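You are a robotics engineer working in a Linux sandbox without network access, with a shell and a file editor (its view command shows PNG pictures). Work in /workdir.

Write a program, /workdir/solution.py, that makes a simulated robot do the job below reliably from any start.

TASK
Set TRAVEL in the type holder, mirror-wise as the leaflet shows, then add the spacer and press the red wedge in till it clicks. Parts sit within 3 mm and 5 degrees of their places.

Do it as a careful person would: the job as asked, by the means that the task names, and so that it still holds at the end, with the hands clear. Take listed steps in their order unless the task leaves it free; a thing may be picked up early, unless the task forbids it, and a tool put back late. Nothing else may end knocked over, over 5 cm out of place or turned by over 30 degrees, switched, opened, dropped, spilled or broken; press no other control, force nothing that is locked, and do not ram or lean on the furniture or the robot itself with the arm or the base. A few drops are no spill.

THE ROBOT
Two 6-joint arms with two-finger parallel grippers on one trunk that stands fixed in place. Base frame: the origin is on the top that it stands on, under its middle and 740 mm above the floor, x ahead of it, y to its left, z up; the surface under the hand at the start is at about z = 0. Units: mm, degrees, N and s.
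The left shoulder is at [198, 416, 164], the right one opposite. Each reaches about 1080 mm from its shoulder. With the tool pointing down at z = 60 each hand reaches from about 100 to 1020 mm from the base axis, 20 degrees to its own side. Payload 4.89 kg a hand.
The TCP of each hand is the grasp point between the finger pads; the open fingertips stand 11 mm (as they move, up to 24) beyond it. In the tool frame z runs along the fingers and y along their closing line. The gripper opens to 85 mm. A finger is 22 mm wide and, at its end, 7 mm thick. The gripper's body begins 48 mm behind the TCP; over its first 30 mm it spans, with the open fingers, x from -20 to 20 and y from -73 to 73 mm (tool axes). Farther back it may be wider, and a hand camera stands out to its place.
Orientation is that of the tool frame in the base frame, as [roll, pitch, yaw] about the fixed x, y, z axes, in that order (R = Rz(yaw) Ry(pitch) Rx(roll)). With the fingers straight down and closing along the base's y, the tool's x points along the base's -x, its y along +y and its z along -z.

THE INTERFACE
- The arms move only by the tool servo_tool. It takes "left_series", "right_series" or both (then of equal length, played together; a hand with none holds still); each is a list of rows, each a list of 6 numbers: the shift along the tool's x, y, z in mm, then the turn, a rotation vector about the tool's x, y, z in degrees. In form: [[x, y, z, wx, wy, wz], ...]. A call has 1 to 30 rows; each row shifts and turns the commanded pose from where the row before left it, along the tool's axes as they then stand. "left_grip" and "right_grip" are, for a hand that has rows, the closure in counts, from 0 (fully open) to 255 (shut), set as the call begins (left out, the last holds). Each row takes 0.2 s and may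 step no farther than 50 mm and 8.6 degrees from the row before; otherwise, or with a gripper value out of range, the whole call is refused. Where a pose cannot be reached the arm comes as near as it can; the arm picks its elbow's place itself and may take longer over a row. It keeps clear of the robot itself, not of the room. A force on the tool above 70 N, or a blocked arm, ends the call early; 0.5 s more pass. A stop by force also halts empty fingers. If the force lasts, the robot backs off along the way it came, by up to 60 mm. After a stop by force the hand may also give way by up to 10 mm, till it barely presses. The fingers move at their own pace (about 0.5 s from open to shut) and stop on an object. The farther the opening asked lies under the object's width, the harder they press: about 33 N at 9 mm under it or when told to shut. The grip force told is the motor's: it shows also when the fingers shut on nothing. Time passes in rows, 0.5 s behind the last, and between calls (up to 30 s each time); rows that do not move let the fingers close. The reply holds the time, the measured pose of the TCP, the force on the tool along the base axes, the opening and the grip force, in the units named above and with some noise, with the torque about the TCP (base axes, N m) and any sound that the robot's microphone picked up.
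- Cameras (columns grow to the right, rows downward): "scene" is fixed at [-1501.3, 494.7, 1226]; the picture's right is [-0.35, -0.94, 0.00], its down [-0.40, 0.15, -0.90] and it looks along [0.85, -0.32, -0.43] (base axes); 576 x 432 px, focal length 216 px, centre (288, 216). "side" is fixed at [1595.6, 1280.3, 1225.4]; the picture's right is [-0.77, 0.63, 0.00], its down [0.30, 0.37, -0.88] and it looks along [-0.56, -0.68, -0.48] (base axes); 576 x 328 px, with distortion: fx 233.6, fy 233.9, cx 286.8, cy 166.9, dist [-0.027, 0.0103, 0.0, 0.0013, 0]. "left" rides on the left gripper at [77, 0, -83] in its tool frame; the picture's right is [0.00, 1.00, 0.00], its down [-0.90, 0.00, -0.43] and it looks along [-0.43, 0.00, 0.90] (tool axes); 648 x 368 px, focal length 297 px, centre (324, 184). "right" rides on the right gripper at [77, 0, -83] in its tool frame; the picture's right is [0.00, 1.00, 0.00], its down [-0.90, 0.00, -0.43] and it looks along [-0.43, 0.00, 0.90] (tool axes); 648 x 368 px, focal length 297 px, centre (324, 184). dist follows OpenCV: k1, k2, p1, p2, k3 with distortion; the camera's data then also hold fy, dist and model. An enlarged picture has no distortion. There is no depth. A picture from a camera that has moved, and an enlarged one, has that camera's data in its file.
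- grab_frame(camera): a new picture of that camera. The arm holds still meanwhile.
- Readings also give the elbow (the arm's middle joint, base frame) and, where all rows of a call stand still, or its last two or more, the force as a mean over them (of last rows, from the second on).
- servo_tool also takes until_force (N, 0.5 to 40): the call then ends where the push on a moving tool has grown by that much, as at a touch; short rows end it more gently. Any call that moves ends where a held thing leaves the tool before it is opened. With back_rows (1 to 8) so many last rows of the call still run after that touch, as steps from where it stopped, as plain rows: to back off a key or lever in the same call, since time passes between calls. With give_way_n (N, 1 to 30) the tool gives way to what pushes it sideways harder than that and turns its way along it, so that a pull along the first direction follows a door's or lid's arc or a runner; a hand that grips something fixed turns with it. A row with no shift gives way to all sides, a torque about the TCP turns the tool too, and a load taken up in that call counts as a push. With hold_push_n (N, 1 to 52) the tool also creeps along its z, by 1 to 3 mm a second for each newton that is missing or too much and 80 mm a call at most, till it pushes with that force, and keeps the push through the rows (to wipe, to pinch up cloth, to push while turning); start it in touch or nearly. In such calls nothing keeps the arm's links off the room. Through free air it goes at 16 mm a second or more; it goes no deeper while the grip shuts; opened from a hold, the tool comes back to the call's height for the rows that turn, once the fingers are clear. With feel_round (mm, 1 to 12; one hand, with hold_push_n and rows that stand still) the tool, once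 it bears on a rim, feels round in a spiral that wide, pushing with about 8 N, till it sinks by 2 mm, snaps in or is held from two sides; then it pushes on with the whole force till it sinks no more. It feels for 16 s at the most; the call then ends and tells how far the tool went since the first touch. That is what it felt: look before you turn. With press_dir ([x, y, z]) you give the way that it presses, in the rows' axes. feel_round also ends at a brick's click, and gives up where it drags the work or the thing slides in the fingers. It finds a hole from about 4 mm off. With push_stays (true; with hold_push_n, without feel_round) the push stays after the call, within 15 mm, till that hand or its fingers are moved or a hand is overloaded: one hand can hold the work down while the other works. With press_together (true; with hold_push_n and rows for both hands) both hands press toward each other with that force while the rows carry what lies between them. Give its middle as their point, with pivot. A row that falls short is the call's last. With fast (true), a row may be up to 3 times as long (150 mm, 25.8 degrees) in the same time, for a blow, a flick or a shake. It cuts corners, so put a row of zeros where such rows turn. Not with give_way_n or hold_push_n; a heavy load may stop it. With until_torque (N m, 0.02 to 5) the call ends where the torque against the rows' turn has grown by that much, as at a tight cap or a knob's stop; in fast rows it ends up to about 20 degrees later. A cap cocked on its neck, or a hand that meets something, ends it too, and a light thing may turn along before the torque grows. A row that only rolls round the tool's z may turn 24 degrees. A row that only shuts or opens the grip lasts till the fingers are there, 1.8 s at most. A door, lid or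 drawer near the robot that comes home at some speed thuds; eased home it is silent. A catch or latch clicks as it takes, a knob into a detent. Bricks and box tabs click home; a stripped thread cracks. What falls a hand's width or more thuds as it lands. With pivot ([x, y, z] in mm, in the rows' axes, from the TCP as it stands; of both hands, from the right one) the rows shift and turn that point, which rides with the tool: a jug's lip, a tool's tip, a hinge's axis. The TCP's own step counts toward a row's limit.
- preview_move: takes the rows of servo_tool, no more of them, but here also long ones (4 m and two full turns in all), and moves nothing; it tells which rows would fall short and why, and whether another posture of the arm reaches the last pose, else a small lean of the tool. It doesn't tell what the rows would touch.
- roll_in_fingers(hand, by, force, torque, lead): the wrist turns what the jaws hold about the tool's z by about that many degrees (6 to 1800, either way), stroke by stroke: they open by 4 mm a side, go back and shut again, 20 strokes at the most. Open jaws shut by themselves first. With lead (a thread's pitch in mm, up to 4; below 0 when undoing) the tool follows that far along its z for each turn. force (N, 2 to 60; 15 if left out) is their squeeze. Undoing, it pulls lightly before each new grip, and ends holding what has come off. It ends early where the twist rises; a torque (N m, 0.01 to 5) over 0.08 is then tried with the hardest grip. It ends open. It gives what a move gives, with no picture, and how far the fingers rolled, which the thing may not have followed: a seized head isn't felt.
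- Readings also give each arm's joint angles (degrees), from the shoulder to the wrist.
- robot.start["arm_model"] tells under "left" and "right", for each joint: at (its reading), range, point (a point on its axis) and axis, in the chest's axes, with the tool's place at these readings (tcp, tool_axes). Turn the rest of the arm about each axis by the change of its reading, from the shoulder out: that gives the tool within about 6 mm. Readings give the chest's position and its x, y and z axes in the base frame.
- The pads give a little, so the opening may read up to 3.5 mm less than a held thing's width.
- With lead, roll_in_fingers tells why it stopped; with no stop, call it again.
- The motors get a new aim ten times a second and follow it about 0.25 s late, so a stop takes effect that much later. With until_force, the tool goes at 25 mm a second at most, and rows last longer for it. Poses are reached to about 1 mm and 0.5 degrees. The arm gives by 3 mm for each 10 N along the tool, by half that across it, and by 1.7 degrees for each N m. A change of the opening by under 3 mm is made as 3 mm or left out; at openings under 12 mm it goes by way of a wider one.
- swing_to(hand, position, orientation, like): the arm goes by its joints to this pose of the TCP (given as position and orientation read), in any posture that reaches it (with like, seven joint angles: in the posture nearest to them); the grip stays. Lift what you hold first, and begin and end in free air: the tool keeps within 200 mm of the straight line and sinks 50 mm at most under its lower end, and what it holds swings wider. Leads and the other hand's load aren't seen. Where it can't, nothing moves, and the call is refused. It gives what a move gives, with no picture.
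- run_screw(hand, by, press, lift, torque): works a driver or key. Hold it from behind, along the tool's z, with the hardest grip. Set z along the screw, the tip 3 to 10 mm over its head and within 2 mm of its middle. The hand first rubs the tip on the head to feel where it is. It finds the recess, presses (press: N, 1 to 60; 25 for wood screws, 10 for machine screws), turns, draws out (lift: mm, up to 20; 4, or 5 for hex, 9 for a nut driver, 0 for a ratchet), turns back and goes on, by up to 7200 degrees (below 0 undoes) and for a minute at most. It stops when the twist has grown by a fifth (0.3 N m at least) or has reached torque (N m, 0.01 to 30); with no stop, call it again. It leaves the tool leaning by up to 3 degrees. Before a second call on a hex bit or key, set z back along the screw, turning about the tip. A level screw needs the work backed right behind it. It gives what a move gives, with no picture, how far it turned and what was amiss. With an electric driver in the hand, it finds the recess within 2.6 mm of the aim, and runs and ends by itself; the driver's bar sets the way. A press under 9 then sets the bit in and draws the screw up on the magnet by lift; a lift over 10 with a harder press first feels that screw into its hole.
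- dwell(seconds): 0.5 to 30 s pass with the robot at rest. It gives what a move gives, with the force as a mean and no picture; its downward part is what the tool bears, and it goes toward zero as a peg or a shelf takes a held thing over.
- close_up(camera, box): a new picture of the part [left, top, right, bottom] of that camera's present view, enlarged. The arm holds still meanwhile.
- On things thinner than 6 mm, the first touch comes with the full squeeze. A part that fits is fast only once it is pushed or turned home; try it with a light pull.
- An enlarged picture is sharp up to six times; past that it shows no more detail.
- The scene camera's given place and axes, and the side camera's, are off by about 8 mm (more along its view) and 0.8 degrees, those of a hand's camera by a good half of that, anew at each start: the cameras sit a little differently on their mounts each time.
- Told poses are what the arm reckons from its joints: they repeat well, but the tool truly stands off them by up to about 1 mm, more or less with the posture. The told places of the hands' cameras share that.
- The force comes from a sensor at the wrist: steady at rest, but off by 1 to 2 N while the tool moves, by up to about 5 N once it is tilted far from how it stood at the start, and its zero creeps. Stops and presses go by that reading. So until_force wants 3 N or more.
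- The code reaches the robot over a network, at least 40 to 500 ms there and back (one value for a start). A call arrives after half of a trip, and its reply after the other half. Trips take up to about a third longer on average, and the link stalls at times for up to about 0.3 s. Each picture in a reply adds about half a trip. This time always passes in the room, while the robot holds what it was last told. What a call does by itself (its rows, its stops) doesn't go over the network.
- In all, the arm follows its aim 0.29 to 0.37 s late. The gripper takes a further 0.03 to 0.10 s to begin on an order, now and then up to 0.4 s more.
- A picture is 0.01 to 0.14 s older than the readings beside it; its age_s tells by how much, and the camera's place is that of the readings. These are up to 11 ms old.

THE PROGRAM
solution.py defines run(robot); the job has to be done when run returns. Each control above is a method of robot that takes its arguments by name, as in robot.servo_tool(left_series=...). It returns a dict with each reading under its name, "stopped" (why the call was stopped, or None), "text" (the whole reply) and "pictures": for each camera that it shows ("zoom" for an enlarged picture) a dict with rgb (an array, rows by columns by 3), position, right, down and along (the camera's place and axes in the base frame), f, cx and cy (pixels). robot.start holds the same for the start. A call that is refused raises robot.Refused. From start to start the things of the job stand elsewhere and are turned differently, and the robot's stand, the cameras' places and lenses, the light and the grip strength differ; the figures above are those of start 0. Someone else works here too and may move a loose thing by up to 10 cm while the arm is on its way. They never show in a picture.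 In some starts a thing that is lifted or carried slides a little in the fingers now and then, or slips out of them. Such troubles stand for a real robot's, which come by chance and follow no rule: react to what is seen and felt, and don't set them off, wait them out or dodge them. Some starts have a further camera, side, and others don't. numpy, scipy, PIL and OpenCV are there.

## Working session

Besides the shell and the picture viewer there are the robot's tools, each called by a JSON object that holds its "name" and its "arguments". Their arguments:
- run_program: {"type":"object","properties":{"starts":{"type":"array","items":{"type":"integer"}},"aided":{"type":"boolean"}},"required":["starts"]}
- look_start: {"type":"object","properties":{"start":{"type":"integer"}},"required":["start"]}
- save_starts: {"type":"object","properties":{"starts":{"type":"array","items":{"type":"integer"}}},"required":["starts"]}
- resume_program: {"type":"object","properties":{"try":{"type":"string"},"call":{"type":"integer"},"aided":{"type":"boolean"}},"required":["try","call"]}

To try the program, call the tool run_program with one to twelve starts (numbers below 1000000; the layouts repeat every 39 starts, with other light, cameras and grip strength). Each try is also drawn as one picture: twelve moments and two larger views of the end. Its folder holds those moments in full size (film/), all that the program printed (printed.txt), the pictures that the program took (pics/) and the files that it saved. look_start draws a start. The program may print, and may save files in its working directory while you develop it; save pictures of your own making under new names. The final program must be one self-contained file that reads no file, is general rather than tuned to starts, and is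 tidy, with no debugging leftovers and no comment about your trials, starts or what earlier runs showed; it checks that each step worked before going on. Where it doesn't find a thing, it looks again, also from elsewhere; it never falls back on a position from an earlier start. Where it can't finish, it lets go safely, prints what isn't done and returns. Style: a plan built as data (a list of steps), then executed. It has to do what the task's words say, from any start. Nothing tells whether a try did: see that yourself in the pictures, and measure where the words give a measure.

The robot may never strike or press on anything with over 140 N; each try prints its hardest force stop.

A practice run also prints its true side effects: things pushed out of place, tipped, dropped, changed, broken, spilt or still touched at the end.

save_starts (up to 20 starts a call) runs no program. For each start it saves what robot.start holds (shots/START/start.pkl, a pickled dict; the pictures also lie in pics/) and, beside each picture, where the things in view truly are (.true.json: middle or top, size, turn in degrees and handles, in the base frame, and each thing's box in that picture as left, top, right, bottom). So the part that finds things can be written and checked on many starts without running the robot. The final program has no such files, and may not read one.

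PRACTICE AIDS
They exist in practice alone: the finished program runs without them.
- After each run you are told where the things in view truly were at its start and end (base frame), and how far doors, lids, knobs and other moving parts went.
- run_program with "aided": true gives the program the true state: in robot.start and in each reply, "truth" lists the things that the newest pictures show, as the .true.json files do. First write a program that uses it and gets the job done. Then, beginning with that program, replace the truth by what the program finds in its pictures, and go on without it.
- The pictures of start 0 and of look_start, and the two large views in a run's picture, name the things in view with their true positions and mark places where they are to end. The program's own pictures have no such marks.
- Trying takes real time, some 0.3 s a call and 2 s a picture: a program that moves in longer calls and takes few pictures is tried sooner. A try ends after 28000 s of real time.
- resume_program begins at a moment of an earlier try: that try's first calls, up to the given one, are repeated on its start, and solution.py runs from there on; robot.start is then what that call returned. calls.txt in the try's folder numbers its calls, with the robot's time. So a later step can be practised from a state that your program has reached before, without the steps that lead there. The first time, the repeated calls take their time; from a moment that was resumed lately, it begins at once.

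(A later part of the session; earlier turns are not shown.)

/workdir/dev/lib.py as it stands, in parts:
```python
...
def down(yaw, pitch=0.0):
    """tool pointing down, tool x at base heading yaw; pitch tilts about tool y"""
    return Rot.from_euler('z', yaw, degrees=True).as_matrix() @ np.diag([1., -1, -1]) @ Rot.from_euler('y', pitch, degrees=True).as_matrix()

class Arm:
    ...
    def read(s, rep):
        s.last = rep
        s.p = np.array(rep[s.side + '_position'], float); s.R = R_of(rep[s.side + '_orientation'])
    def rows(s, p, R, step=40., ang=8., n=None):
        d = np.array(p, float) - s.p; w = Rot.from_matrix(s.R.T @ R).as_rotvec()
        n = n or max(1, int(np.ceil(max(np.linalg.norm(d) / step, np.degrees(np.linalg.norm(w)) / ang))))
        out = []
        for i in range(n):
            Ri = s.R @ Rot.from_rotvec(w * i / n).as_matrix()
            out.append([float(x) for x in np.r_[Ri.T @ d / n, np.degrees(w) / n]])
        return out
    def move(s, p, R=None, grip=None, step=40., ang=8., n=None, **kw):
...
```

{"name": "run_program", "arguments": {"starts": [32]}}

```text
start 32: the program ran to its end; ended at 32 s after 40 calls; force stops 0; side effects: none; picture: runs/005_start32/film.png
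truly, at the start (base frame, mm): brass letter t type middle [313.0, 637.0, 17.0], turned -69.0 degrees; brass letter r type middle [399.0, 536.0, 17.0], turned 111.0 degrees; brass letter a type middle [393.0, 669.0, 17.0], turned 111.0 degrees; brass letter v type middle [328.0, 598.0, 17.0], turned -69.0 degrees; brass letter e type middle [408.0, 629.0, 17.0], turned -69.0 degrees; brass letter l type middle [353.0, 653.0, 17.0], turned 21.0 degrees; steel spacer middle [375.0, 273.0, 10.0], turned 73.0 degrees; red locking wedge middle [213.0, 352.0, 4.0], turned -85.0 degrees; brass letter y type middle [359.0, 520.0, 17.0], turned -69.0 degrees; brass letter w type middle [343.0, 559.0, 17.0], turned 111.0 degrees; brass letter p type middle [383.0, 575.0, 17.0], turned -69.0 degrees; brass letter n type middle [368.0, 614.0, 17.0], turned -69.0 degrees; brass letter k type middle [439.0, 551.0, 17.0], turned 21.0 degrees; brass letter f type middle [423.0, 590.0, 17.0], turned -69.0 degrees; type case middle [376.0, 594.0, 6.0], turned -69.0 degrees; passport cover middle [410.0, 35.0, 5.0], turned -94.0 degrees
truly, at the end (base frame, mm): brass letter t type middle [313.0, 637.0, 17.0], turned -69.0 degrees; brass letter r type middle [399.0, 536.0, 17.0], turned 111.0 degrees; brass letter a type middle [393.0, 669.0, 17.0], turned 111.0 degrees; brass letter v type middle [328.0, 598.0, 17.0], turned -69.0 degrees; brass letter e type middle [408.0, 629.0, 17.0], turned -69.0 degrees; brass letter l type middle [353.0, 653.0, 17.0], turned 21.0 degrees; steel spacer middle [375.0, 273.0, 10.0], turned 73.0 degrees; brass letter p type middle [383.0, 575.0, 17.0], turned -69.0 degrees; brass letter n type middle [368.0, 614.0, 17.0], turned -69.0 degrees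; brass letter w type middle [343.0, 559.0, 17.0], turned 111.0 degrees; brass letter f type middle [423.0, 590.0, 17.0], turned -69.0 degrees; type case middle [376.0, 594.0, 6.0], turned -69.0 degrees; brass letter k type middle [439.0, 551.0, 17.0], turned 21.0 degrees; brass letter y type middle [359.0, 520.0, 17.0], turned -69.0 degrees; passport cover middle [410.0, 35.0, 5.0], turned -94.0 degrees; wooden thumb middle [285.0, -89.0, 44.0], turned -90.0 degrees
move [380 400 330] -> [380.2 400.  330.3] [179.8, 9.9, -179.8] None []
move [440 340 330] -> [439.4 339.7 330.3] [-179.7, 20.1, 179.9] None []
move [380 330 250] -> [379.3 330.6 249.4] [179.9, 0.0, 179.8] None []
move [300 330 130] -> [300.6 329.2 130.8] [-180.0, -0.2, -179.8] None []
move [330 330 130] -> [329.6 330.3 130. ] [-179.9, -25.5, 179.8] None []
move [330 450 150] -> [330.4 450.1 149.8] [-179.7, -9.9, -180.0] None []
move [376 594 130] -> [375.7 594.3 130.5] [179.6, -25.7, -158.8] None []
```

```bash
cd /workdir; python3 -c "
import pickle,cv2,numpy as np
P=pickle.load(open('runs/005_start32/pics2.pkl','rb'))
print([n for n,_ in P])
def m(ims,c,out):
    while len(ims)%c: ims.append(ims[0]*0)
    cv2.imwrite(out,np.vstack([np.hstack(ims[i:i+c]) for i in range(0,len(ims),c)])[...,::-1])
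m([p['rgb'][::-1,::-1] for n,p in P if n=='leafz'][::-1],3,'/tmp/m0.png')
m([p['rgb'] for n,p in P[10:25]],3,'/tmp/m1.png')
m([p['rgb'] for n,p in P[25:]],3,'/tmp/m2.png')
"
```

```text
['leaf', 'leafz', 'leafz', 'leafz', 'leafz', 'leafz', 'leafz', 'leafz', 'leafz', 'leafz', 'h', 'hz', 'hz', 'hz', 'sp', 'w', 'h2', 'hz', 'hz', 'hz', 'sp', 'w', 'h3', 'w', 'hz', 'c', 'cz', 'lz', 'lz', 'lz', 'lz', 'lz', 'lz']
```

View /tmp/m0.png

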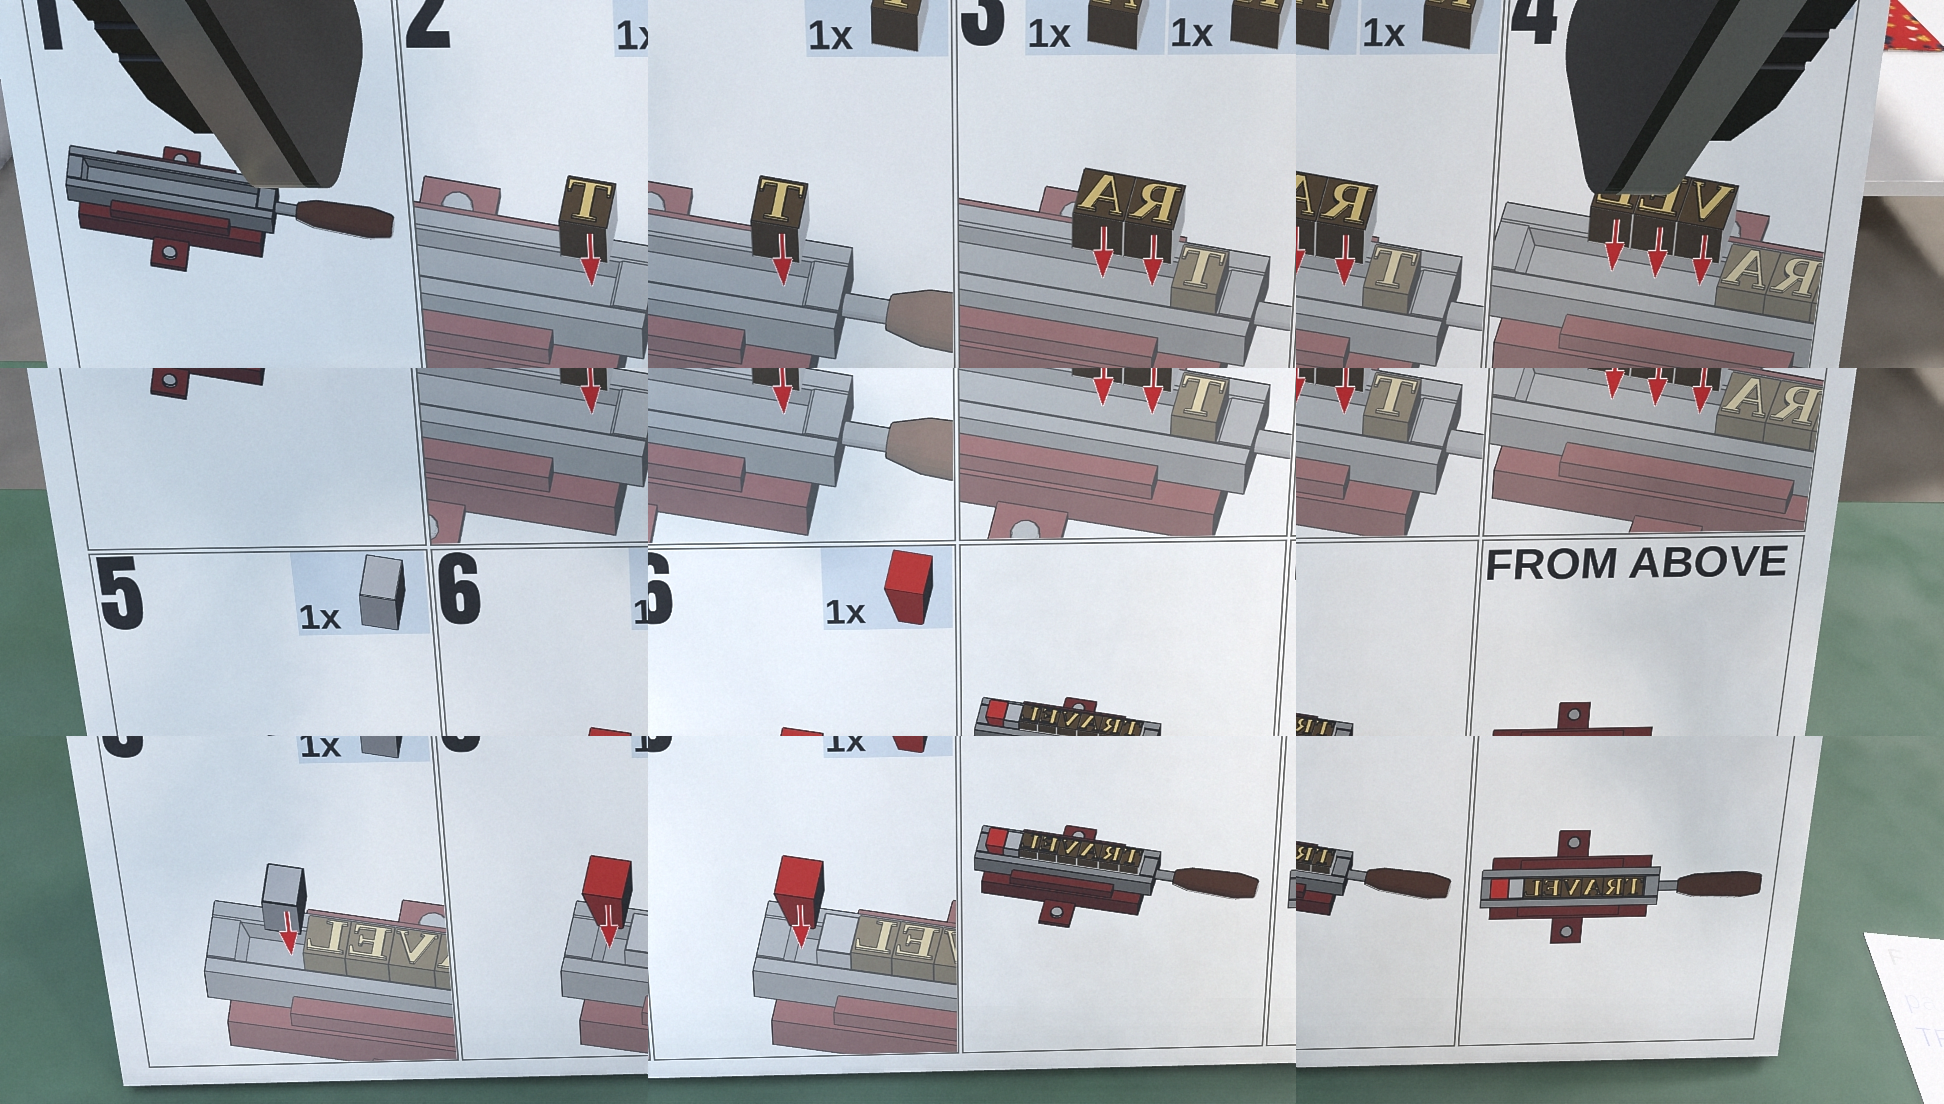

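View /tmp/m1.png

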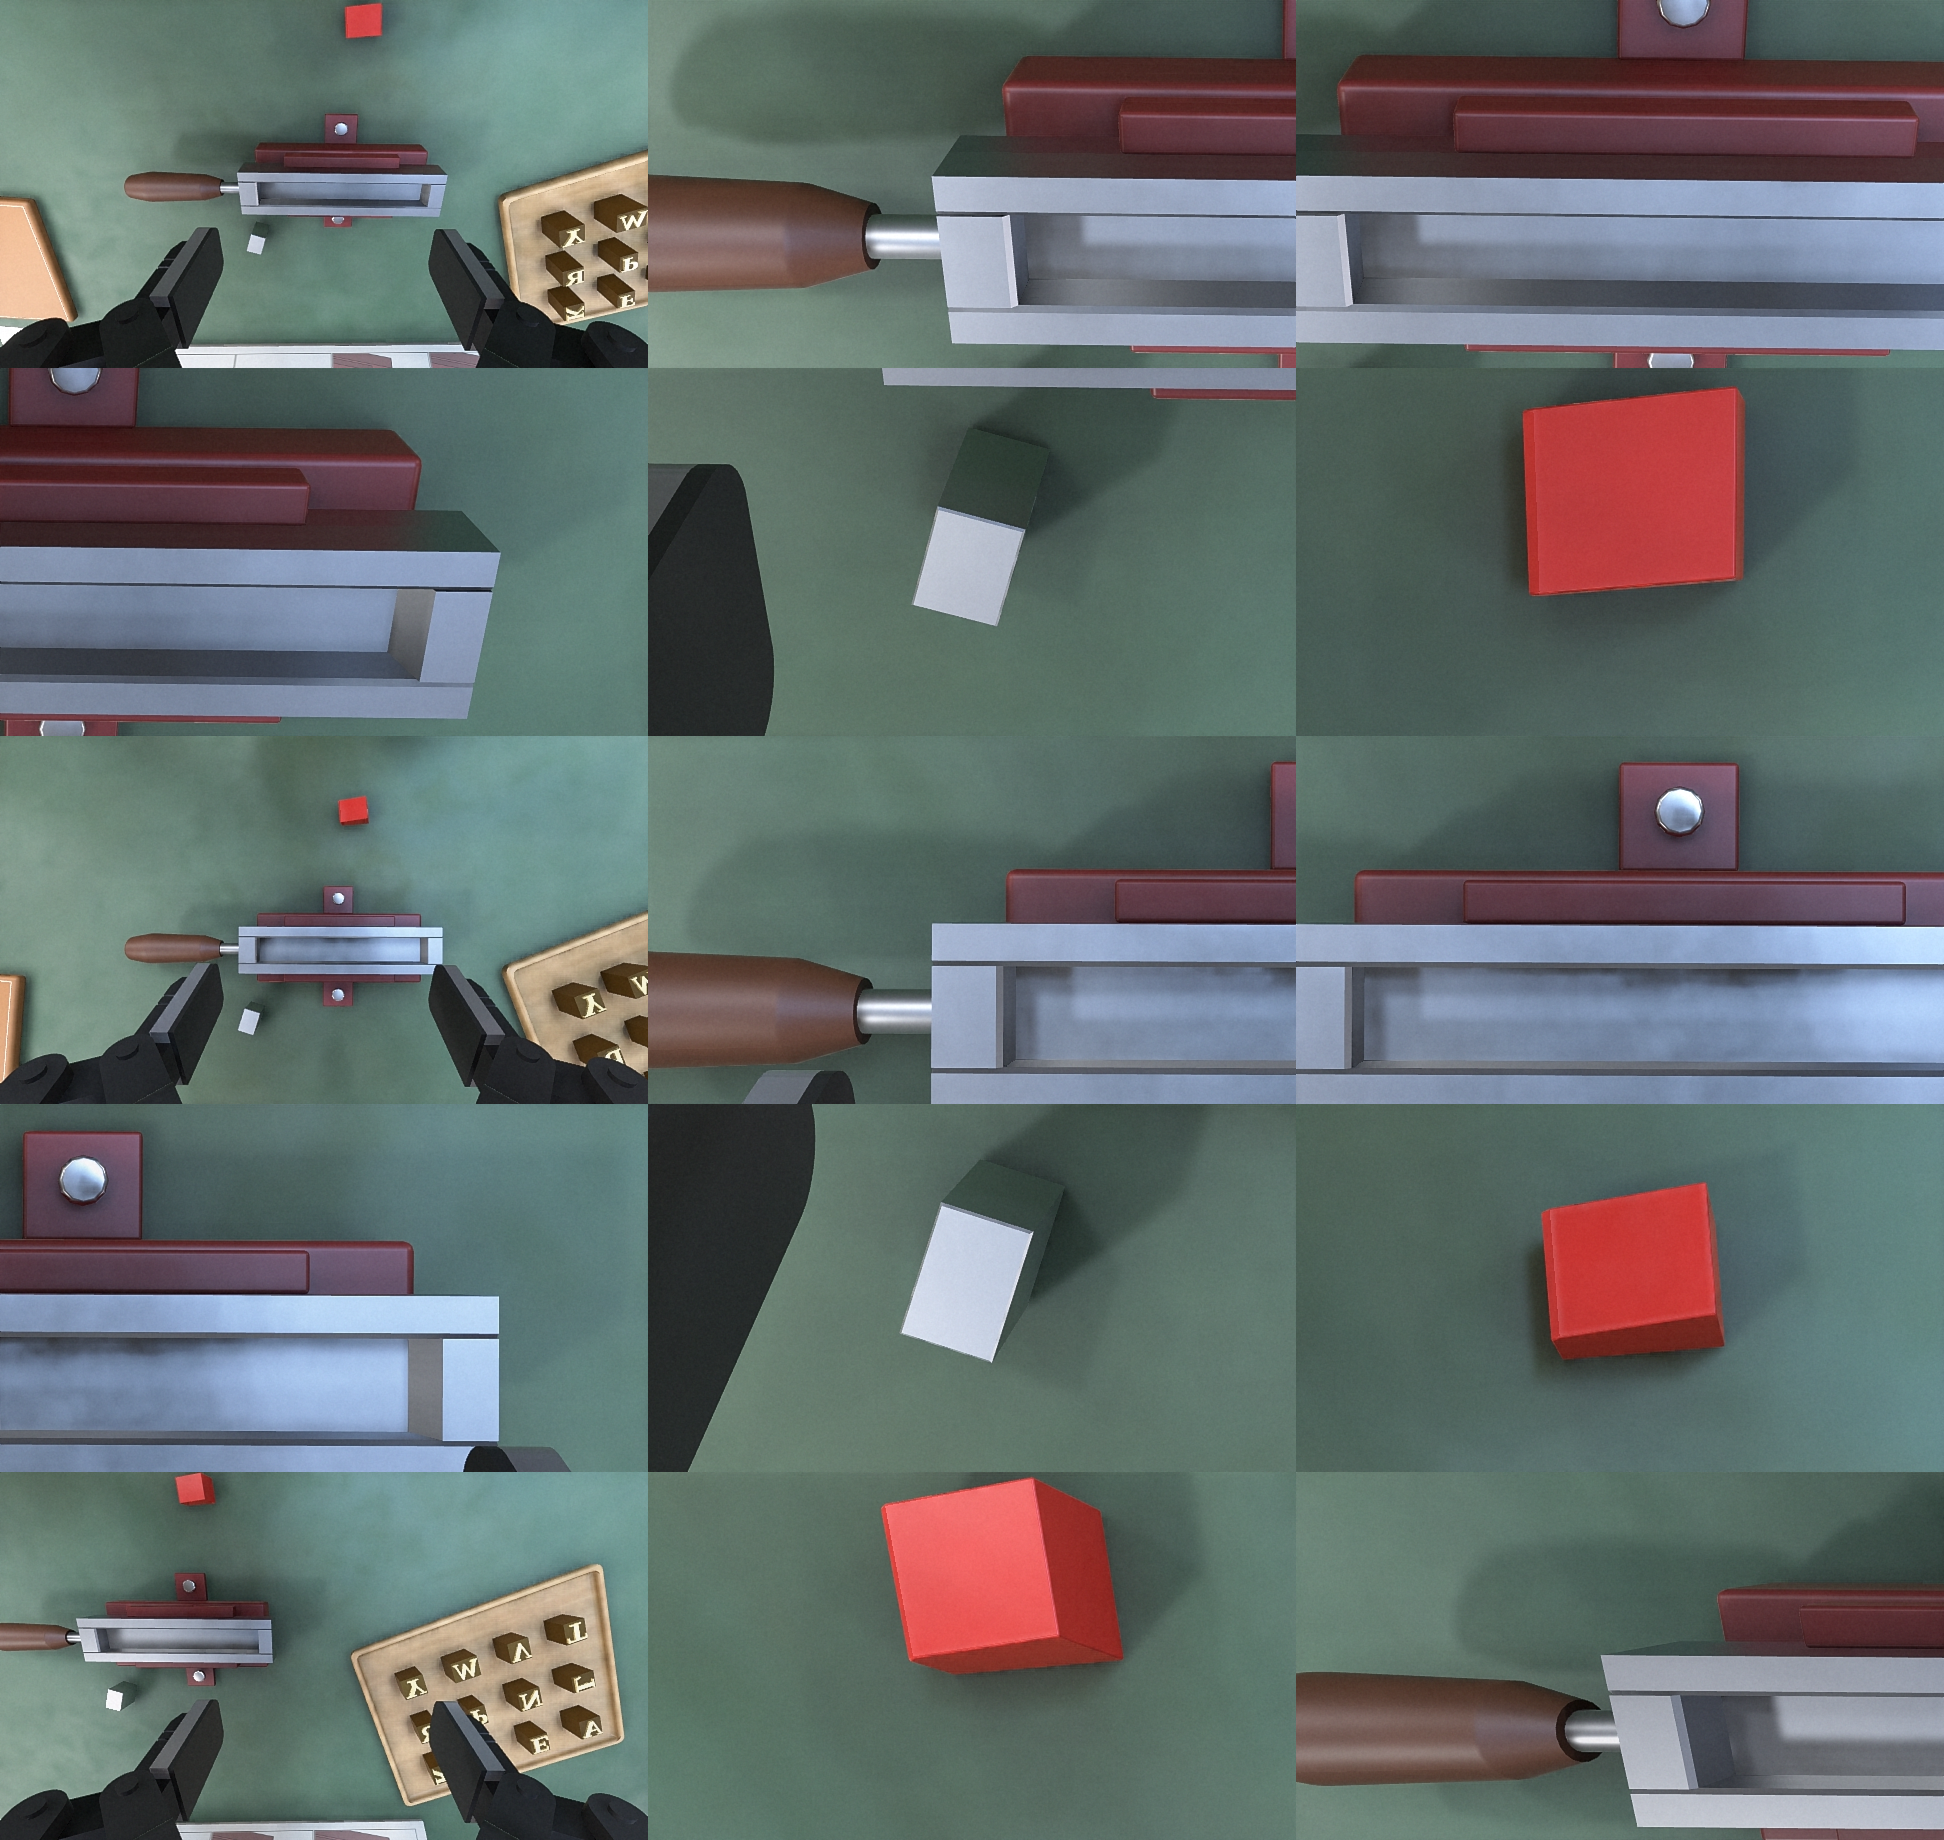

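View /tmp/m2.png

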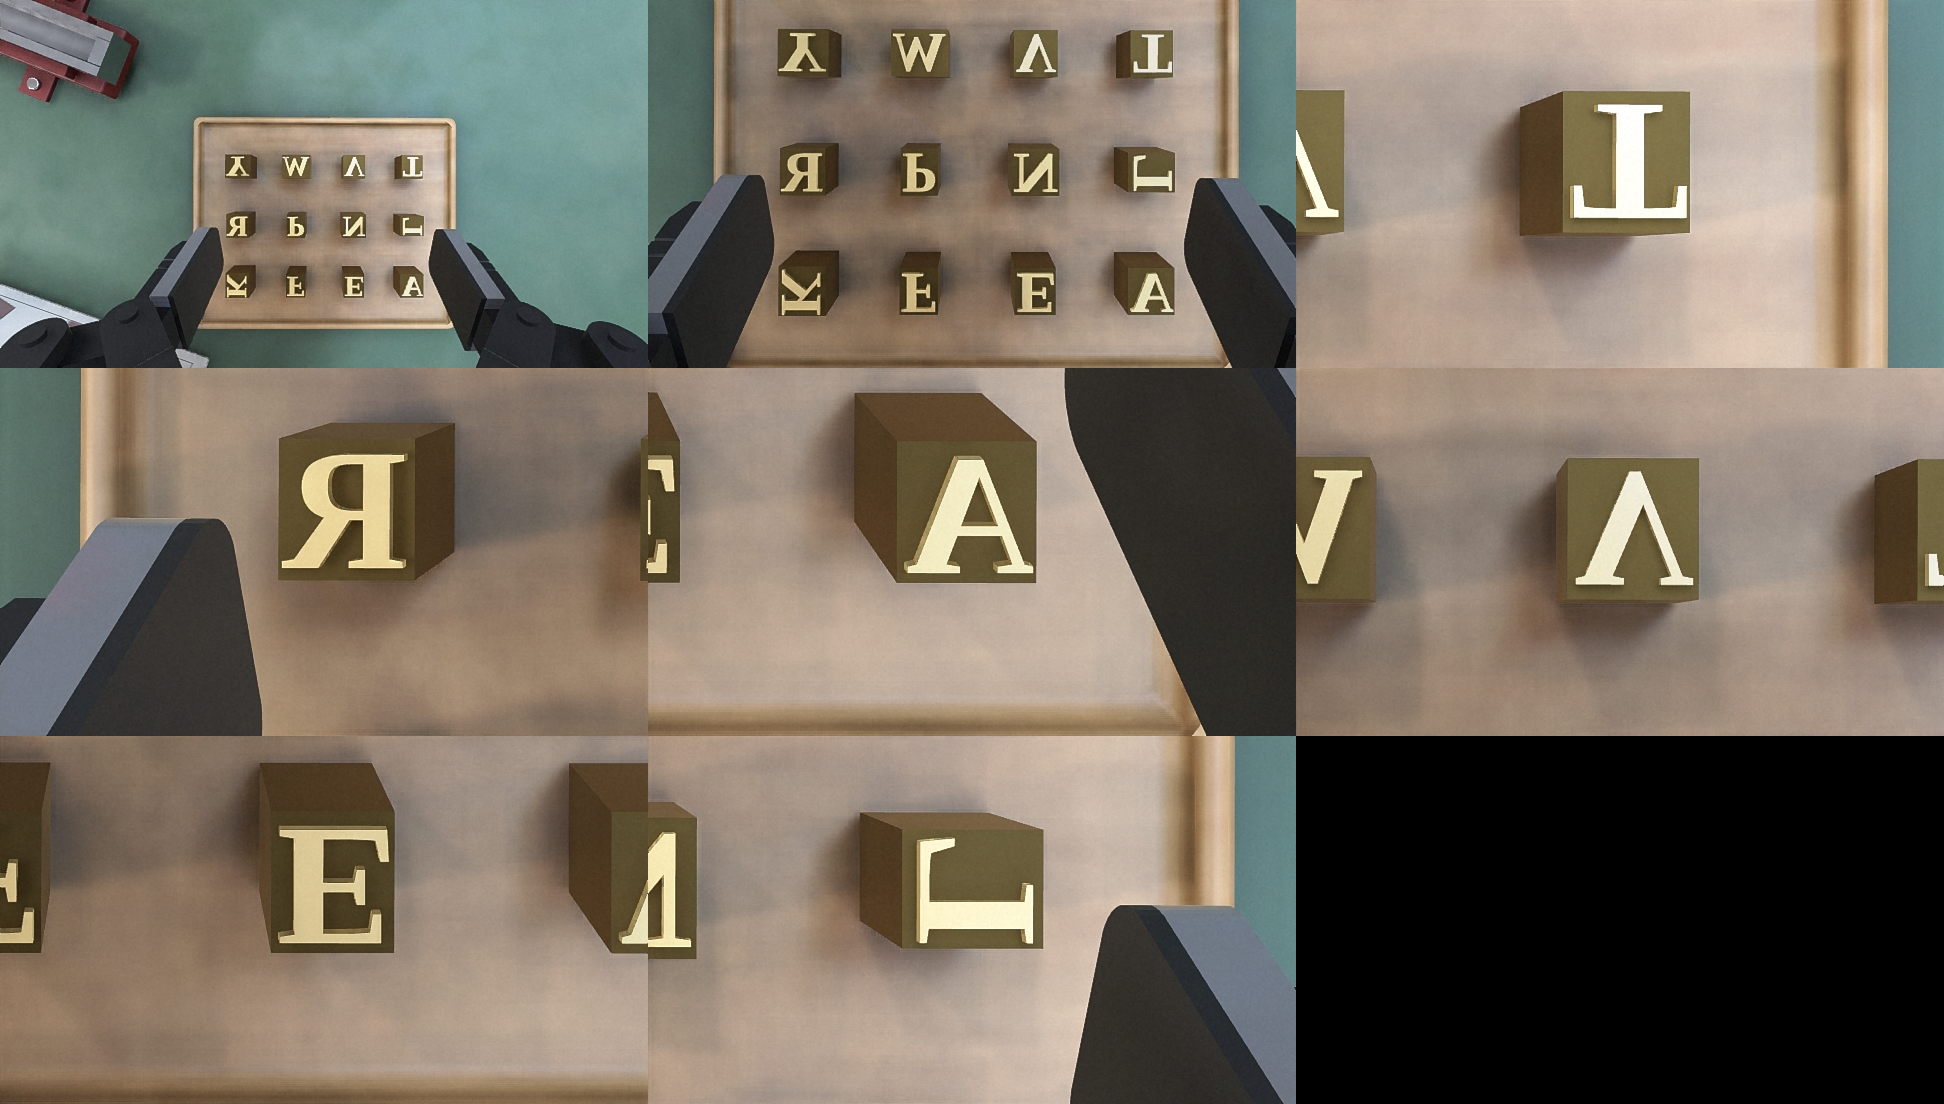

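```bash
cd /workdir; cat >> dev/lib.py <<'EOF'

def project(p, P):
    d = np.asarray(P, float) - p['position']
    z = d @ p['along']
    return np.stack([p['cx'] + p['f'] * (d @ p['right']) / z, p['cy'] + p['f'] * (d @ p['down']) / z], -1)
def camdata(A):
    R = A.R
    return dict(position=A.p + R @ [77, 0, -83], right=R @ [0, 1, 0], down=R @ [-.9017, 0, -.4324], along=R @ [-.4324, 0, .9017], f=297.1, cx=324, cy=184)
PICS = []
def shot(A, name, box=None):
    rep = A.r.grab_frame(camera=A.side) if box is None else A.r.close_up(camera=A.side, box=[float(b) for b in box])
    for k, p in rep['pictures'].items():
        p = dict(p); p['tcp'] = A.p.copy(); p['R'] = A.R.copy(); p['keys'] = list(rep); p['side'] = A.side
        p['joints'] = A.last[A.side + '_joint angles']; p['width'] = A.last[A.side + '_gripper_width']
        PICS.append((name, p))
    return rep
def zoom(A, name, P, z):
    u, v = project(camdata(A), P)
    w, h = 324 / z, 184 / z
    u = np.clip(u, w, 648 - w); v = np.clip(v, h, 368 - h)
    return shot(A, name, [u - w, v - h, u + w, v + h])
def still(A, n=1, **kw):
    rep = A.r.servo_tool(**{A.side + '_series': [[0] * 6] * n}, **kw); A.read(rep); return rep
EOF
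cat > dev/explore3.py <<'EOF'
def run(robot):
    L = Arm(robot, 'left')
    def st(tag, rep): print(tag, rep['time_s'], rep['left_position'], rep['left_orientation'], rep['left_wrist_force'], rep['left_gripper_width'], rep['left_grip_force'], rep['stopped'])
    L.move([300, 800, 200], down(180))
    for i in range(3): st('still', still(L))
    st('dwell', robot.dwell(seconds=1))
    for d in ([0.3,0,0],[0.3,0,0],[0.3,0,0],[-0.3,0,0],[-0.3,0,0],[0,0.3,0],[0,0.3,0],[0,-0.3,0],[0,-0.3,0],[0,0,.3],[0,0,-.3],[0,20,0],[0,-20,0],[0,-20,0],[0,20,0]):
        st(str(d), robot.servo_tool(left_series=[d + [0, 0, 0]]))
    for d in ([.2,0,0],[.2,0,0],[-.2,0,0],[0,0,.2],[0,0,-.2]):
        st('rot' + str(d), robot.servo_tool(left_series=[[0, 0, 0] + d]))
    still(L)
    for g in (0, 60, 120, 160, 180, 200, 255):
        st('grip %d' % g, still(L, 1, left_grip=g))
        L.move([300, 800, 40], down(180))
        rep = L.move([300, 800, 0], down(180), step=2, until_force=4)
        st('touch', rep)
        if g == 0: print(rep['text'])
        rep = still(L, 3); st('after', rep)
        if g == 255: print(rep['text'])
        L.move([300, 800, 60], down(180))
        if g in (0, 120, 180, 255):
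            shot(L, 'fing%d' % g, [162, 184, 486, 368])
    still(L, 1, left_grip=0)
    L.move([300, 800, 150], down(180))
    L.move([376, 594, 150], down(180))
    H = np.array([300, 335, 40.])
    print(robot.preview_move(left_series=L.rows([213, 352, 30], down(180), n=4))['text'])
    for yaw, pitch, off, z in ((180, 25, 0, 110), (180, 0, 10, 110), (225, 10, 0, 110), (270, 10, 0, 110), (270, 0, 10, 90), (135, 10, 0, 110), (90, 10, 0, 110), (90, 0, 10, 90), (90, -15, -30, 110)):
        R = down(yaw, pitch)
        L.move([300 - off * R[0, 0], 335 - off * R[1, 0], z], R)
        shot(L, 'h')
        zoom(L, 'hz', H + [0, -50, 0], 3); zoom(L, 'hz', H + [0, 50, 0], 3)
        zoom(L, 'w', [213, 352, 5], 6)
        zoom(L, 'sp', [375, 273, 10], 6)
    pickle.dump(PICS, open('pics3.pkl', 'wb'))
EOF
cat dev/lib.py dev/explore3.py > solution.py
```

```text
(no output)
```

{"name": "run_program", "arguments": {"starts": [32], "aided": true}}

```text
start 32: the program ran to its end; ended at 153 s after 123 calls; force stops 0; side effects: none; picture: runs/006_start32/film.png
truly, at the start (base frame, mm): brass letter t type middle [313.0, 637.0, 17.0], turned -69.0 degrees; brass letter r type middle [399.0, 536.0, 17.0], turned 111.0 degrees; brass letter a type middle [393.0, 669.0, 17.0], turned 111.0 degrees; brass letter v type middle [328.0, 598.0, 17.0], turned -69.0 degrees; brass letter e type middle [408.0, 629.0, 17.0], turned -69.0 degrees; brass letter l type middle [353.0, 653.0, 17.0], turned 21.0 degrees; steel spacer middle [375.0, 273.0, 10.0], turned 73.0 degrees; red locking wedge middle [213.0, 352.0, 4.0], turned -85.0 degrees; brass letter y type middle [359.0, 520.0, 17.0], turned -69.0 degrees; brass letter w type middle [343.0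, 559.0, 17.0], turned 111.0 degrees; brass letter p type middle [383.0, 575.0, 17.0], turned -69.0 degrees; brass letter n type middle [368.0, 614.0, 17.0], turned -69.0 degrees; brass letter k type middle [439.0, 551.0, 17.0], turned 21.0 degrees; brass letter f type middle [423.0, 590.0, 17.0], turned -69.0 degrees; type case middle [376.0, 594.0, 6.0], turned -69.0 degrees; passport cover middle [410.0, 35.0, 5.0], turned -94.0 degrees
truly, at the end (base frame, mm): steel spacer middle [375.0, 273.0, 10.0], turned 73.0 degrees; red locking wedge middle [213.0, 352.0, 4.0], turned -85.0 degrees; type case middle [376.0, 594.0, 6.0], turned -69.0 degrees; foil stamp leaflet middle [612.0, 341.0, 133.0], turned -88.0 degrees; passport cover middle [410.0, 35.0, 5.0], turned -94.0 degrees; wooden thumb middle [285.0, -89.0, 44.0], turned -90.0 degrees; medium wooden finger middle [285.0, -139.0, 50.0], turned -90.0 degrees; foil order slip middle [535.0, 30.0, 0.0], turned -96.0 degrees; short wooden finger middle [285.0, -185.0, 42.0], turned -90.0 degrees; wooden palm middle [420.0, -213.0, 57.0], turned -90.0 degrees; long wooden finger middle [285.0, -231.0, 56.0], turned -90.0 degrees; finger block middle [285.0, -185.0, 10.0], turned -90.0 degrees; palm block middle [420.0, -218.0, 15.0], turned -90.0 degrees; medium wooden finger middle [285.0, -277.0, 50.0], turned -90.0 degrees
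79.8, -0.1, 180.0] stopped in row 10 (left hand): the force on the tool changed by as much as was asked; the commanded pose now lies on the row's line, as far along as the tool got []
touch 97.7 [300.2, 799.9, 23.7] [179.8, -0.1, 180.0] [-0.4, -0.3, 1.4] 0.0 25.3 stopped in row 10 (left hand): the force on the tool changed by as much as was asked; the commanded pose now lies on the row's line, as far along as the tool got
after 99.3 [300.2, 799.9, 23.7] [179.8, -0.1, 180.0] [-0.2, -0.4, 0.6] 0.0 25.7 None
time_s: 99.3
left_position: [300.2, 799.9, 23.7]
left_orientation: [179.8, -0.1, 180.0]
left_wrist_force: [-0.2, -0.4, 0.6]
left_mean force: [-0.36, -0.47, 0.77]
left_moment: [0.06, -0.01, -0.01]
left_gripper_width: 0.0
left_grip_force: 25.7
left_joint angles: [-75.0, 12.6, 0.0, 130.4, 143.2, 90.1, -75.0]
left_elbow: [91.0, 508.2, 579.2]
right_position: [385.9, 44.8, 325.0]
right_orientation: [-180.0, 0.0, 180.0]
right_wrist_force: [0.2, 0.1, -0.5]
right_mean force: [0.07, 0.28, -0.32]
right_moment: [-0.02, 0.03, 0.0]
right_gripper_width: 85.1
right_grip_force: 0.0
right_joint angles: [41.3, 8.2, 0.0, 84.4, 92.5, 90.0, 41.4]
right_elbow: [100.9, -374.8, 585.1]
left joints allow a turn about the tool's z of: [100.0, -250.0]
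chest position: [0.1, -0.0, 163.9]
chest axes: [[1.0, 0.0, 0.0], [0.0, 1.0, 0.0], [0.0, 0.0, 1.0]]
head pan, tilt: [34.2, 51.9]
move [300 800  60] -> [300. 800.  60.] [-179.8, 0.2, 180.0] None []
move [300 800 150] -> [300.4 799.9 150.6] [-179.8, -0.1, -180.0] None []
move [376 594 150] -> [375.4 593.8 149.1] [179.9, -0.2, -180.0] None []
left hand would fall short: row 3, 4 (row 3: the arm would meet the robot's body; short by 22.0 mm and 0.0 degrees; no clear posture reaches the last pose from here; it does with the tool turned by [0.0, 30.0, 0.0] degrees about the base axes)
move [300. 335. 110.] -> [300.2 335.9 109.3] [179.9, -24.8, 179.7] None []
move [310. 335. 110.] -> [310.3 334.5 109.7] [179.9, 0.1, -179.7] None []
move [300. 335. 110.] -> [300.4 335.2 110.1] [-179.9, -10.3, -134.8] None []
move [300. 335. 110.] -> [299.6 335.3 110. ] [-179.9, -10.2, -90.1] None []
move [300. 345.  90.] -> [300.8 344.3  90.8] [179.9, 0.1, -90.2] None []
move [300. 335. 110.] -> [299.3 335.  109.4] [179.5, -10.2, 135.0] None []
move [300. 335. 110.] -> [299.8 335.1 109.9] [-179.9, -9.6, 89.9] None []
move [300. 325.  90.] -> [300.6 324.9  90.3] [179.8, -0.3, 90.1] None []
move [300. 364. 110.] -> [299.5 364.1 109.3] [-179.7, 15.1, 90.0] None []
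```

```bash
cd /workdir; cut -c1-330 runs/006_start32/printed.txt | grep -v '^right_\|^chest\|^head'
```

```text
move [300 800 200] -> [300.4 800.3 200.6] [-180.0, -0.1, -180.0] None []
still 3.8 [300.4, 800.2, 200.5] [179.8, -0.1, 180.0] [-0.1, -0.5, 0.0] 85.1 0.0 None
still 5.2 [300.4, 800.2, 200.5] [179.8, -0.1, 180.0] [0.1, -0.6, 0.0] 85.1 0.0 None
still 6.5 [300.4, 800.2, 200.5] [179.8, -0.1, 180.0] [0.1, -0.5, 0.1] 85.1 0.0 None
dwell 8.4 [300.4, 800.2, 200.5] [179.8, -0.1, 180.0] [-0.1, -0.5, 0.1] 85.1 0.1 None
[0.3, 0, 0] 9.6 [300.4, 800.2, 200.5] [179.8, -0.1, 180.0] [-0.1, -0.7, 0.2] 85.1 0.0 None
[0.3, 0, 0] 10.9 [300.4, 800.2, 200.5] [179.8, -0.1, 180.0] [-0.2, -0.5, 0.1] 85.1 0.1 None
[0.3, 0, 0] 12.2 [299.6, 799.6, 200.3] [179.8, -0.1, 180.0] [0.2, -0.7, 0.3] 85.1 0.2 None
[-0.3, 0, 0] 13.4 [299.6, 799.6, 200.4] [179.8, -0.1, 180.0] [0.4, -0.9, 0.5] 85.1 0.0 None
[-0.3, 0, 0] 14.7 [300.5, 800.2, 200.4] [179.8, -0.1, 180.0] [-0.1, -0.5, 0.3] 85.1 0.0 None
[0, 0.3, 0] 15.9 [300.4, 800.2, 200.3] [179.8, -0.1, 180.0] [-0.2, -0.2, 0.2] 85.1 0.0 None
[0, 0.3, 0] 17.2 [300.0, 800.9, 200.4] [179.8, -0.1, 180.0] [0.0, -0.3, 0.2] 85.1 0.1 None
[0, -0.3, 0] 18.5 [300.0, 800.9, 200.4] [179.8, -0.1, 180.0] [0.0, -0.2, 0.4] 85.1 0.1 None
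[0, -0.3, 0] 19.8 [300.5, 800.2, 200.3] [179.8, -0.1, 180.0] [-0.1, -0.3, 0.0] 85.1 0.0 None
[0, 0, 0.3] 21.0 [300.5, 800.2, 200.3] [179.8, -0.1, 180.0] [-0.2, -0.4, 0.4] 85.1 0.1 None
[0, 0, -0.3] 22.3 [300.5, 800.2, 200.3] [179.8, -0.1, 180.0] [-0.3, -0.2, 0.3] 85.1 0.2 None
[0, 20, 0] 23.6 [299.7, 820.0, 200.0] [179.9, -0.1, 180.0] [0.1, -0.7, -0.2] 85.1 0.0 None
[0, -20, 0] 24.8 [300.0, 800.1, 199.5] [179.8, -0.1, 180.0] [-0.1, 0.2, 0.8] 85.1 0.1 None
[0, -20, 0] 26.1 [299.8, 780.3, 200.1] [179.8, -0.1, 180.0] [0.2, 0.5, 0.2] 85.1 0.0 None
[0, 20, 0] 27.3 [300.4, 800.0, 200.2] [179.9, -0.1, 180.0] [0.0, -0.6, 0.3] 85.1 0.1 None
rot[0.2, 0, 0] 28.6 [300.3, 800.0, 200.1] [179.8, -0.1, 180.0] [0.1, -0.6, -0.1] 85.1 0.0 None
rot[0.2, 0, 0] 29.9 [300.3, 800.1, 200.1] [-179.7, 0.2, 180.0] [0.2, -0.5, 0.3] 85.1 0.1 None
rot[-0.2, 0, 0] 31.1 [300.3, 800.1, 200.1] [-179.7, 0.2, 180.0] [0.1, -0.7, 0.1] 85.1 0.0 None
rot[0, 0, 0.2] 32.4 [300.3, 800.1, 200.1] [-179.7, 0.2, 180.0] [0.1, -0.6, 0.3] 85.1 0.0 None
rot[0, 0, -0.2] 33.7 [300.3, 800.1, 200.1] [-179.7, 0.2, 180.0] [0.0, -0.8, 0.1] 85.1 0.2 None
grip 0 36.2 [300.3, 800.1, 200.1] [-179.7, 0.2, 180.0] [0.0, -0.8, 0.2] 85.1 0.2 None
move [300 800  40] -> [299.2 800.3  40.4] [179.9, -0.1, -180.0] None []
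move [300 800   0] -> [299.2 800.4  10.8] [179.9, -0.1, -180.0] stopped in row 18 (left hand): the force on the tool changed by as much as was asked; the commanded pose now lies on the row's line, as far along as the tool got []
touch 42.7 [299.2, 800.4, 10.8] [179.9, -0.1, -180.0] [0.0, -0.3, 1.6] 85.1 0.1 stopped in row 18 (left hand): the force on the tool changed by as much as was asked; the commanded pose now lies on the row's line, as far along as the tool got
time_s: 42.7
left_position: [299.2, 800.4, 10.8]
left_orientation: [179.9, -0.1, -180.0]
left_wrist_force: [0.0, -0.3, 1.6]
left_moment: [0.1, 0.01, 0.01]
left_gripper_width: 85.1
left_grip_force: 0.1
left_joint angles: [-75.1, 14.5, 0.0, 131.0, 145.5, 90.1, -75.1]
left_elbow: [94.0, 520.9, 575.9]
left joints allow a turn about the tool's z of: [100.0, -250.0]
stopped in row 18 (left hand): the force on the tool changed by as much as was asked; the commanded pose now lies on the row's line, as far along as the tool got
after 44.4 [299.2, 800.4, 10.8] [179.9, -0.1, -180.0] [-0.1, -0.6, 0.8] 85.1 0.1 None
move [300 800  60] -> [300.  799.4  60. ] [179.8, -0.1, -180.0] None []
grip 60 47.9 [300.0, 799.3, 59.8] [179.9, -0.1, -180.0] [-0.1, -0.3, -0.2] 65.2 0.0 None
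move [300 800  40] -> [299.4 800.4  40.3] [179.9, -0.1, -180.0] None []
move [300 800   0] -> [300.  800.9  17.4] [179.9, -0.1, -180.0] stopped in row 15 (left hand): the force on the tool changed by as much as was asked; the commanded pose now lies on the row's line, as far along as the tool got []
touch 53.0 [300.0, 800.9, 17.4] [179.9, -0.1, -180.0] [0.1, -0.1, 1.6] 65.2 0.0 stopped in row 15 (left hand): the force on the tool changed by as much as was asked; the commanded pose now lies on the row's line, as far along as the tool got
after 54.6 [300.0, 800.9, 17.4] [179.9, -0.1, -180.0] [-0.1, 0.0, 1.1] 65.2 0.1 None
move [300 800  60] -> [300.  799.9  60.5] [-179.8, 0.2, 180.0] None []
grip 120 57.5 [300.1, 799.8, 60.6] [-179.7, 0.2, 180.0] [0.3, -0.3, -0.1] 45.1 0.1 None
move [300 800  40] -> [300.  800.1  39.4] [179.9, -0.1, -180.0] None []
move [300 800   0] -> [299.8 800.2  21.4] [179.9, -0.1, -180.0] stopped in row 11 (left hand): the force on the tool changed by as much as was asked; the commanded pose now lies on the row's line, as far along as the tool got []
touch 61.9 [299.8, 800.2, 21.4] [179.9, -0.1, -180.0] [0.0, 0.0, 1.4] 45.1 0.1 stopped in row 11 (left hand): the force on the tool changed by as much as was asked; the commanded pose now lies on the row's line, as far along as the tool got
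after 63.6 [299.8, 800.2, 21.5] [179.9, -0.1, -180.0] [0.1, -0.1, 0.9] 45.1 0.0 None
move [300 800  60] -> [299.8 799.7  59.9] [179.8, -0.1, -180.0] None []
grip 160 66.9 [299.9, 799.7, 60.0] [179.9, -0.1, -180.0] [-0.2, -0.2, -0.1] 31.1 0.1 None
move [300 800  40] -> [300.2 800.   40.6] [179.9, -0.1, -180.0] None []
move [300 800   0] -> [300.2 800.3  23.3] [179.9, -0.1, -180.0] stopped in row 11 (left hand): the force on the tool changed by as much as was asked; the commanded pose now lies on the row's line, as far along as the tool got []
touch 71.3 [300.2, 800.3, 23.3] [179.9, -0.1, -180.0] [-0.2, -0.1, 1.4] 31.1 0.1 stopped in row 11 (left hand): the force on the tool changed by as much as was asked; the commanded pose now lies on the row's line, as far along as the tool got
after 73.0 [300.2, 800.2, 23.3] [179.9, -0.1, -180.0] [-0.3, -0.1, 1.1] 31.1 0.1 None
move [300 800  60] -> [299.8 799.8  60.1] [-179.8, 0.2, -180.0] None []
grip 180 75.7 [299.8, 799.8, 60.1] [-179.7, 0.2, -180.0] [-0.1, -0.2, 0.1] 25.2 0.2 None
move [300 800  40] -> [299.8 800.5  40.5] [179.9, -0.1, -180.0] None []
move [300 800   0] -> [299.9 800.3  23.8] [179.9, -0.1, -180.0] stopped in row 11 (left hand): the force on the tool changed by as much as was asked; the commanded pose now lies on the row's line, as far along as the tool got []
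touch 80.0 [299.9, 800.3, 23.8] [179.9, -0.1, -180.0] [-0.1, -0.1, 1.5] 25.2 0.1 stopped in row 11 (left hand): the force on the tool changed by as much as was asked; the commanded pose now lies on the row's line, as far along as the tool got
after 81.7 [299.9, 800.3, 23.8] [179.9, -0.1, -180.0] [0.1, -0.1, 1.0] 25.2 0.1 None
move [300 800  60] -> [300.5 799.8  60.2] [179.8, -0.1, -180.0] None []
grip 200 84.8 [300.5, 799.7, 60.1] [179.9, -0.1, -180.0] [0.1, -0.1, 0.1] 18.5 0.0 None
move [300 800  40] -> [299.2 800.1  40. ] [-179.8, 0.2, 180.0] None []
move [300 800   0] -> [299.5 800.   24.2] [-179.8, 0.2, 180.0] stopped in row 11 (left hand): the force on the tool changed by as much as was asked; the commanded pose now lies on the row's line, as far along as the tool got []
touch 89.1 [299.5, 800.0, 24.2] [-179.8, 0.2, 180.0] [-0.1, -0.6, 1.3] 18.5 0.1 stopped in row 11 (left hand): the force on the tool changed by as much as was asked; the commanded pose now lies on the row's line, as far along as the tool got
after 90.7 [299.5, 800.1, 24.2] [-179.8, 0.2, 180.0] [-0.1, -0.2, 0.8] 18.5 0.1 None
move [300 800  60] -> [299.6 800.5  60.1] [179.8, -0.1, 180.0] None []
grip 255 93.4 [299.6, 800.5, 60.2] [179.8, -0.1, 180.0] [-0.2, -0.2, -0.4] 0.0 25.6 None
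move [300 800  40] -> [299.9 799.9  39.4] [179.8, -0.1, 180.0] None []
move [300 800   0] -> [300.2 799.9  23.7] [179.8, -0.1, 180.0] stopped in row 10 (left hand): the force on the tool changed by as much as was asked; the commanded pose now lies on the row's line, as far along as the tool got []
touch 97.7 [300.2, 799.9, 23.7] [179.8, -0.1, 180.0] [-0.4, -0.3, 1.4] 0.0 25.3 stopped in row 10 (left hand): the force on the tool changed by as much as was asked; the commanded pose now lies on the row's line, as far along as the tool got
after 99.3 [300.2, 799.9, 23.7] [179.8, -0.1, 180.0] [-0.2, -0.4, 0.6] 0.0 25.7 None
time_s: 99.3
left_position: [300.2, 799.9, 23.7]
left_orientation: [179.8, -0.1, 180.0]
left_wrist_force: [-0.2, -0.4, 0.6]
left_mean force: [-0.36, -0.47, 0.77]
left_moment: [0.06, -0.01, -0.01]
left_gripper_width: 0.0
left_grip_force: 25.7
left_joint angles: [-75.0, 12.6, 0.0, 130.4, 143.2, 90.1, -75.0]
left_elbow: [91.0, 508.2, 579.2]
left joints allow a turn about the tool's z of: [100.0, -250.0]
move [300 800  60] -> [300. 800.  60.] [-179.8, 0.2, 180.0] None []
move [300 800 150] -> [300.4 799.9 150.6] [-179.8, -0.1, -180.0] None []
move [376 594 150] -> [375.4 593.8 149.1] [179.9, -0.2, -180.0] None []
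left hand would fall short: row 3, 4 (row 3: the arm would meet the robot's body; short by 22.0 mm and 0.0 degrees; no clear posture reaches the last pose from here; it does with the tool turned by [0.0, 30.0, 0.0] degrees about the base axes)
move [300. 335. 110.] -> [300.2 335.9 109.3] [179.9, -24.8, 179.7] None []
move [310. 335. 110.] -> [310.3 334.5 109.7] [179.9, 0.1, -179.7] None []
move [300. 335. 110.] -> [300.4 335.2 110.1] [-179.9, -10.3, -134.8] None []
move [300. 335. 110.] -> [299.6 335.3 110. ] [-179.9, -10.2, -90.1] None []
move [300. 345.  90.] -> [300.8 344.3  90.8] [179.9, 0.1, -90.2] None []
move [300. 335. 110.] -> [299.3 335.  109.4] [179.5, -10.2, 135.0] None []
move [300. 335. 110.] -> [299.8 335.1 109.9] [-179.9, -9.6, 89.9] None []
move [300. 325.  90.] -> [300.6 324.9  90.3] [179.8, -0.3, 90.1] None []
move [300. 364. 110.] -> [299.5 364.1 109.3] [-179.7, 15.1, 90.0] None []
```

```bash
cd /workdir; cat > dev/util.py <<'EOF'
import pickle,cv2,numpy as np
def m(ims,c,out='/tmp/m0.png',s=1.0):
    ims=[np.ascontiguousarray(i if i.ndim==3 else np.dstack([i]*3)).astype(np.uint8) for i in ims]
    h=max(i.shape[0] for i in ims); w=max(i.shape[1] for i in ims)
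    ims=[np.pad(i,((0,h-i.shape[0]),(0,w-i.shape[1]),(0,0))) for i in ims]
    while len(ims)%c: ims.append(ims[0]*0)
    im=np.vstack([np.hstack(ims[i:i+c]) for i in range(0,len(ims),c)])[...,::-1]
    if s!=1: im=cv2.resize(im,None,fx=s,fy=s,interpolation=cv2.INTER_AREA if s<1 else cv2.INTER_CUBIC)
    cv2.imwrite(out,im)
def load(f): return pickle.load(open(f,'rb'))
EOF
cd dev; python3 -c "
from util import *
P=load('../runs/006_start32/pics3.pkl')
print(P[0][1]['keys'])
m([p['rgb'] for n,p in P if n in ('h',)],3,'/tmp/m0.png',0.8)
m([p['rgb'] for n,p in P if n in ('w',)][:6]+[p['rgb'] for n,p in P if n[:4]=='fing'][1:],3,'/tmp/m1.png',0.8)
"
```

```text
['stopped', 'text', '2.00 times; it has an f, cx and cy of its own', 'truth', 'pictures']
```

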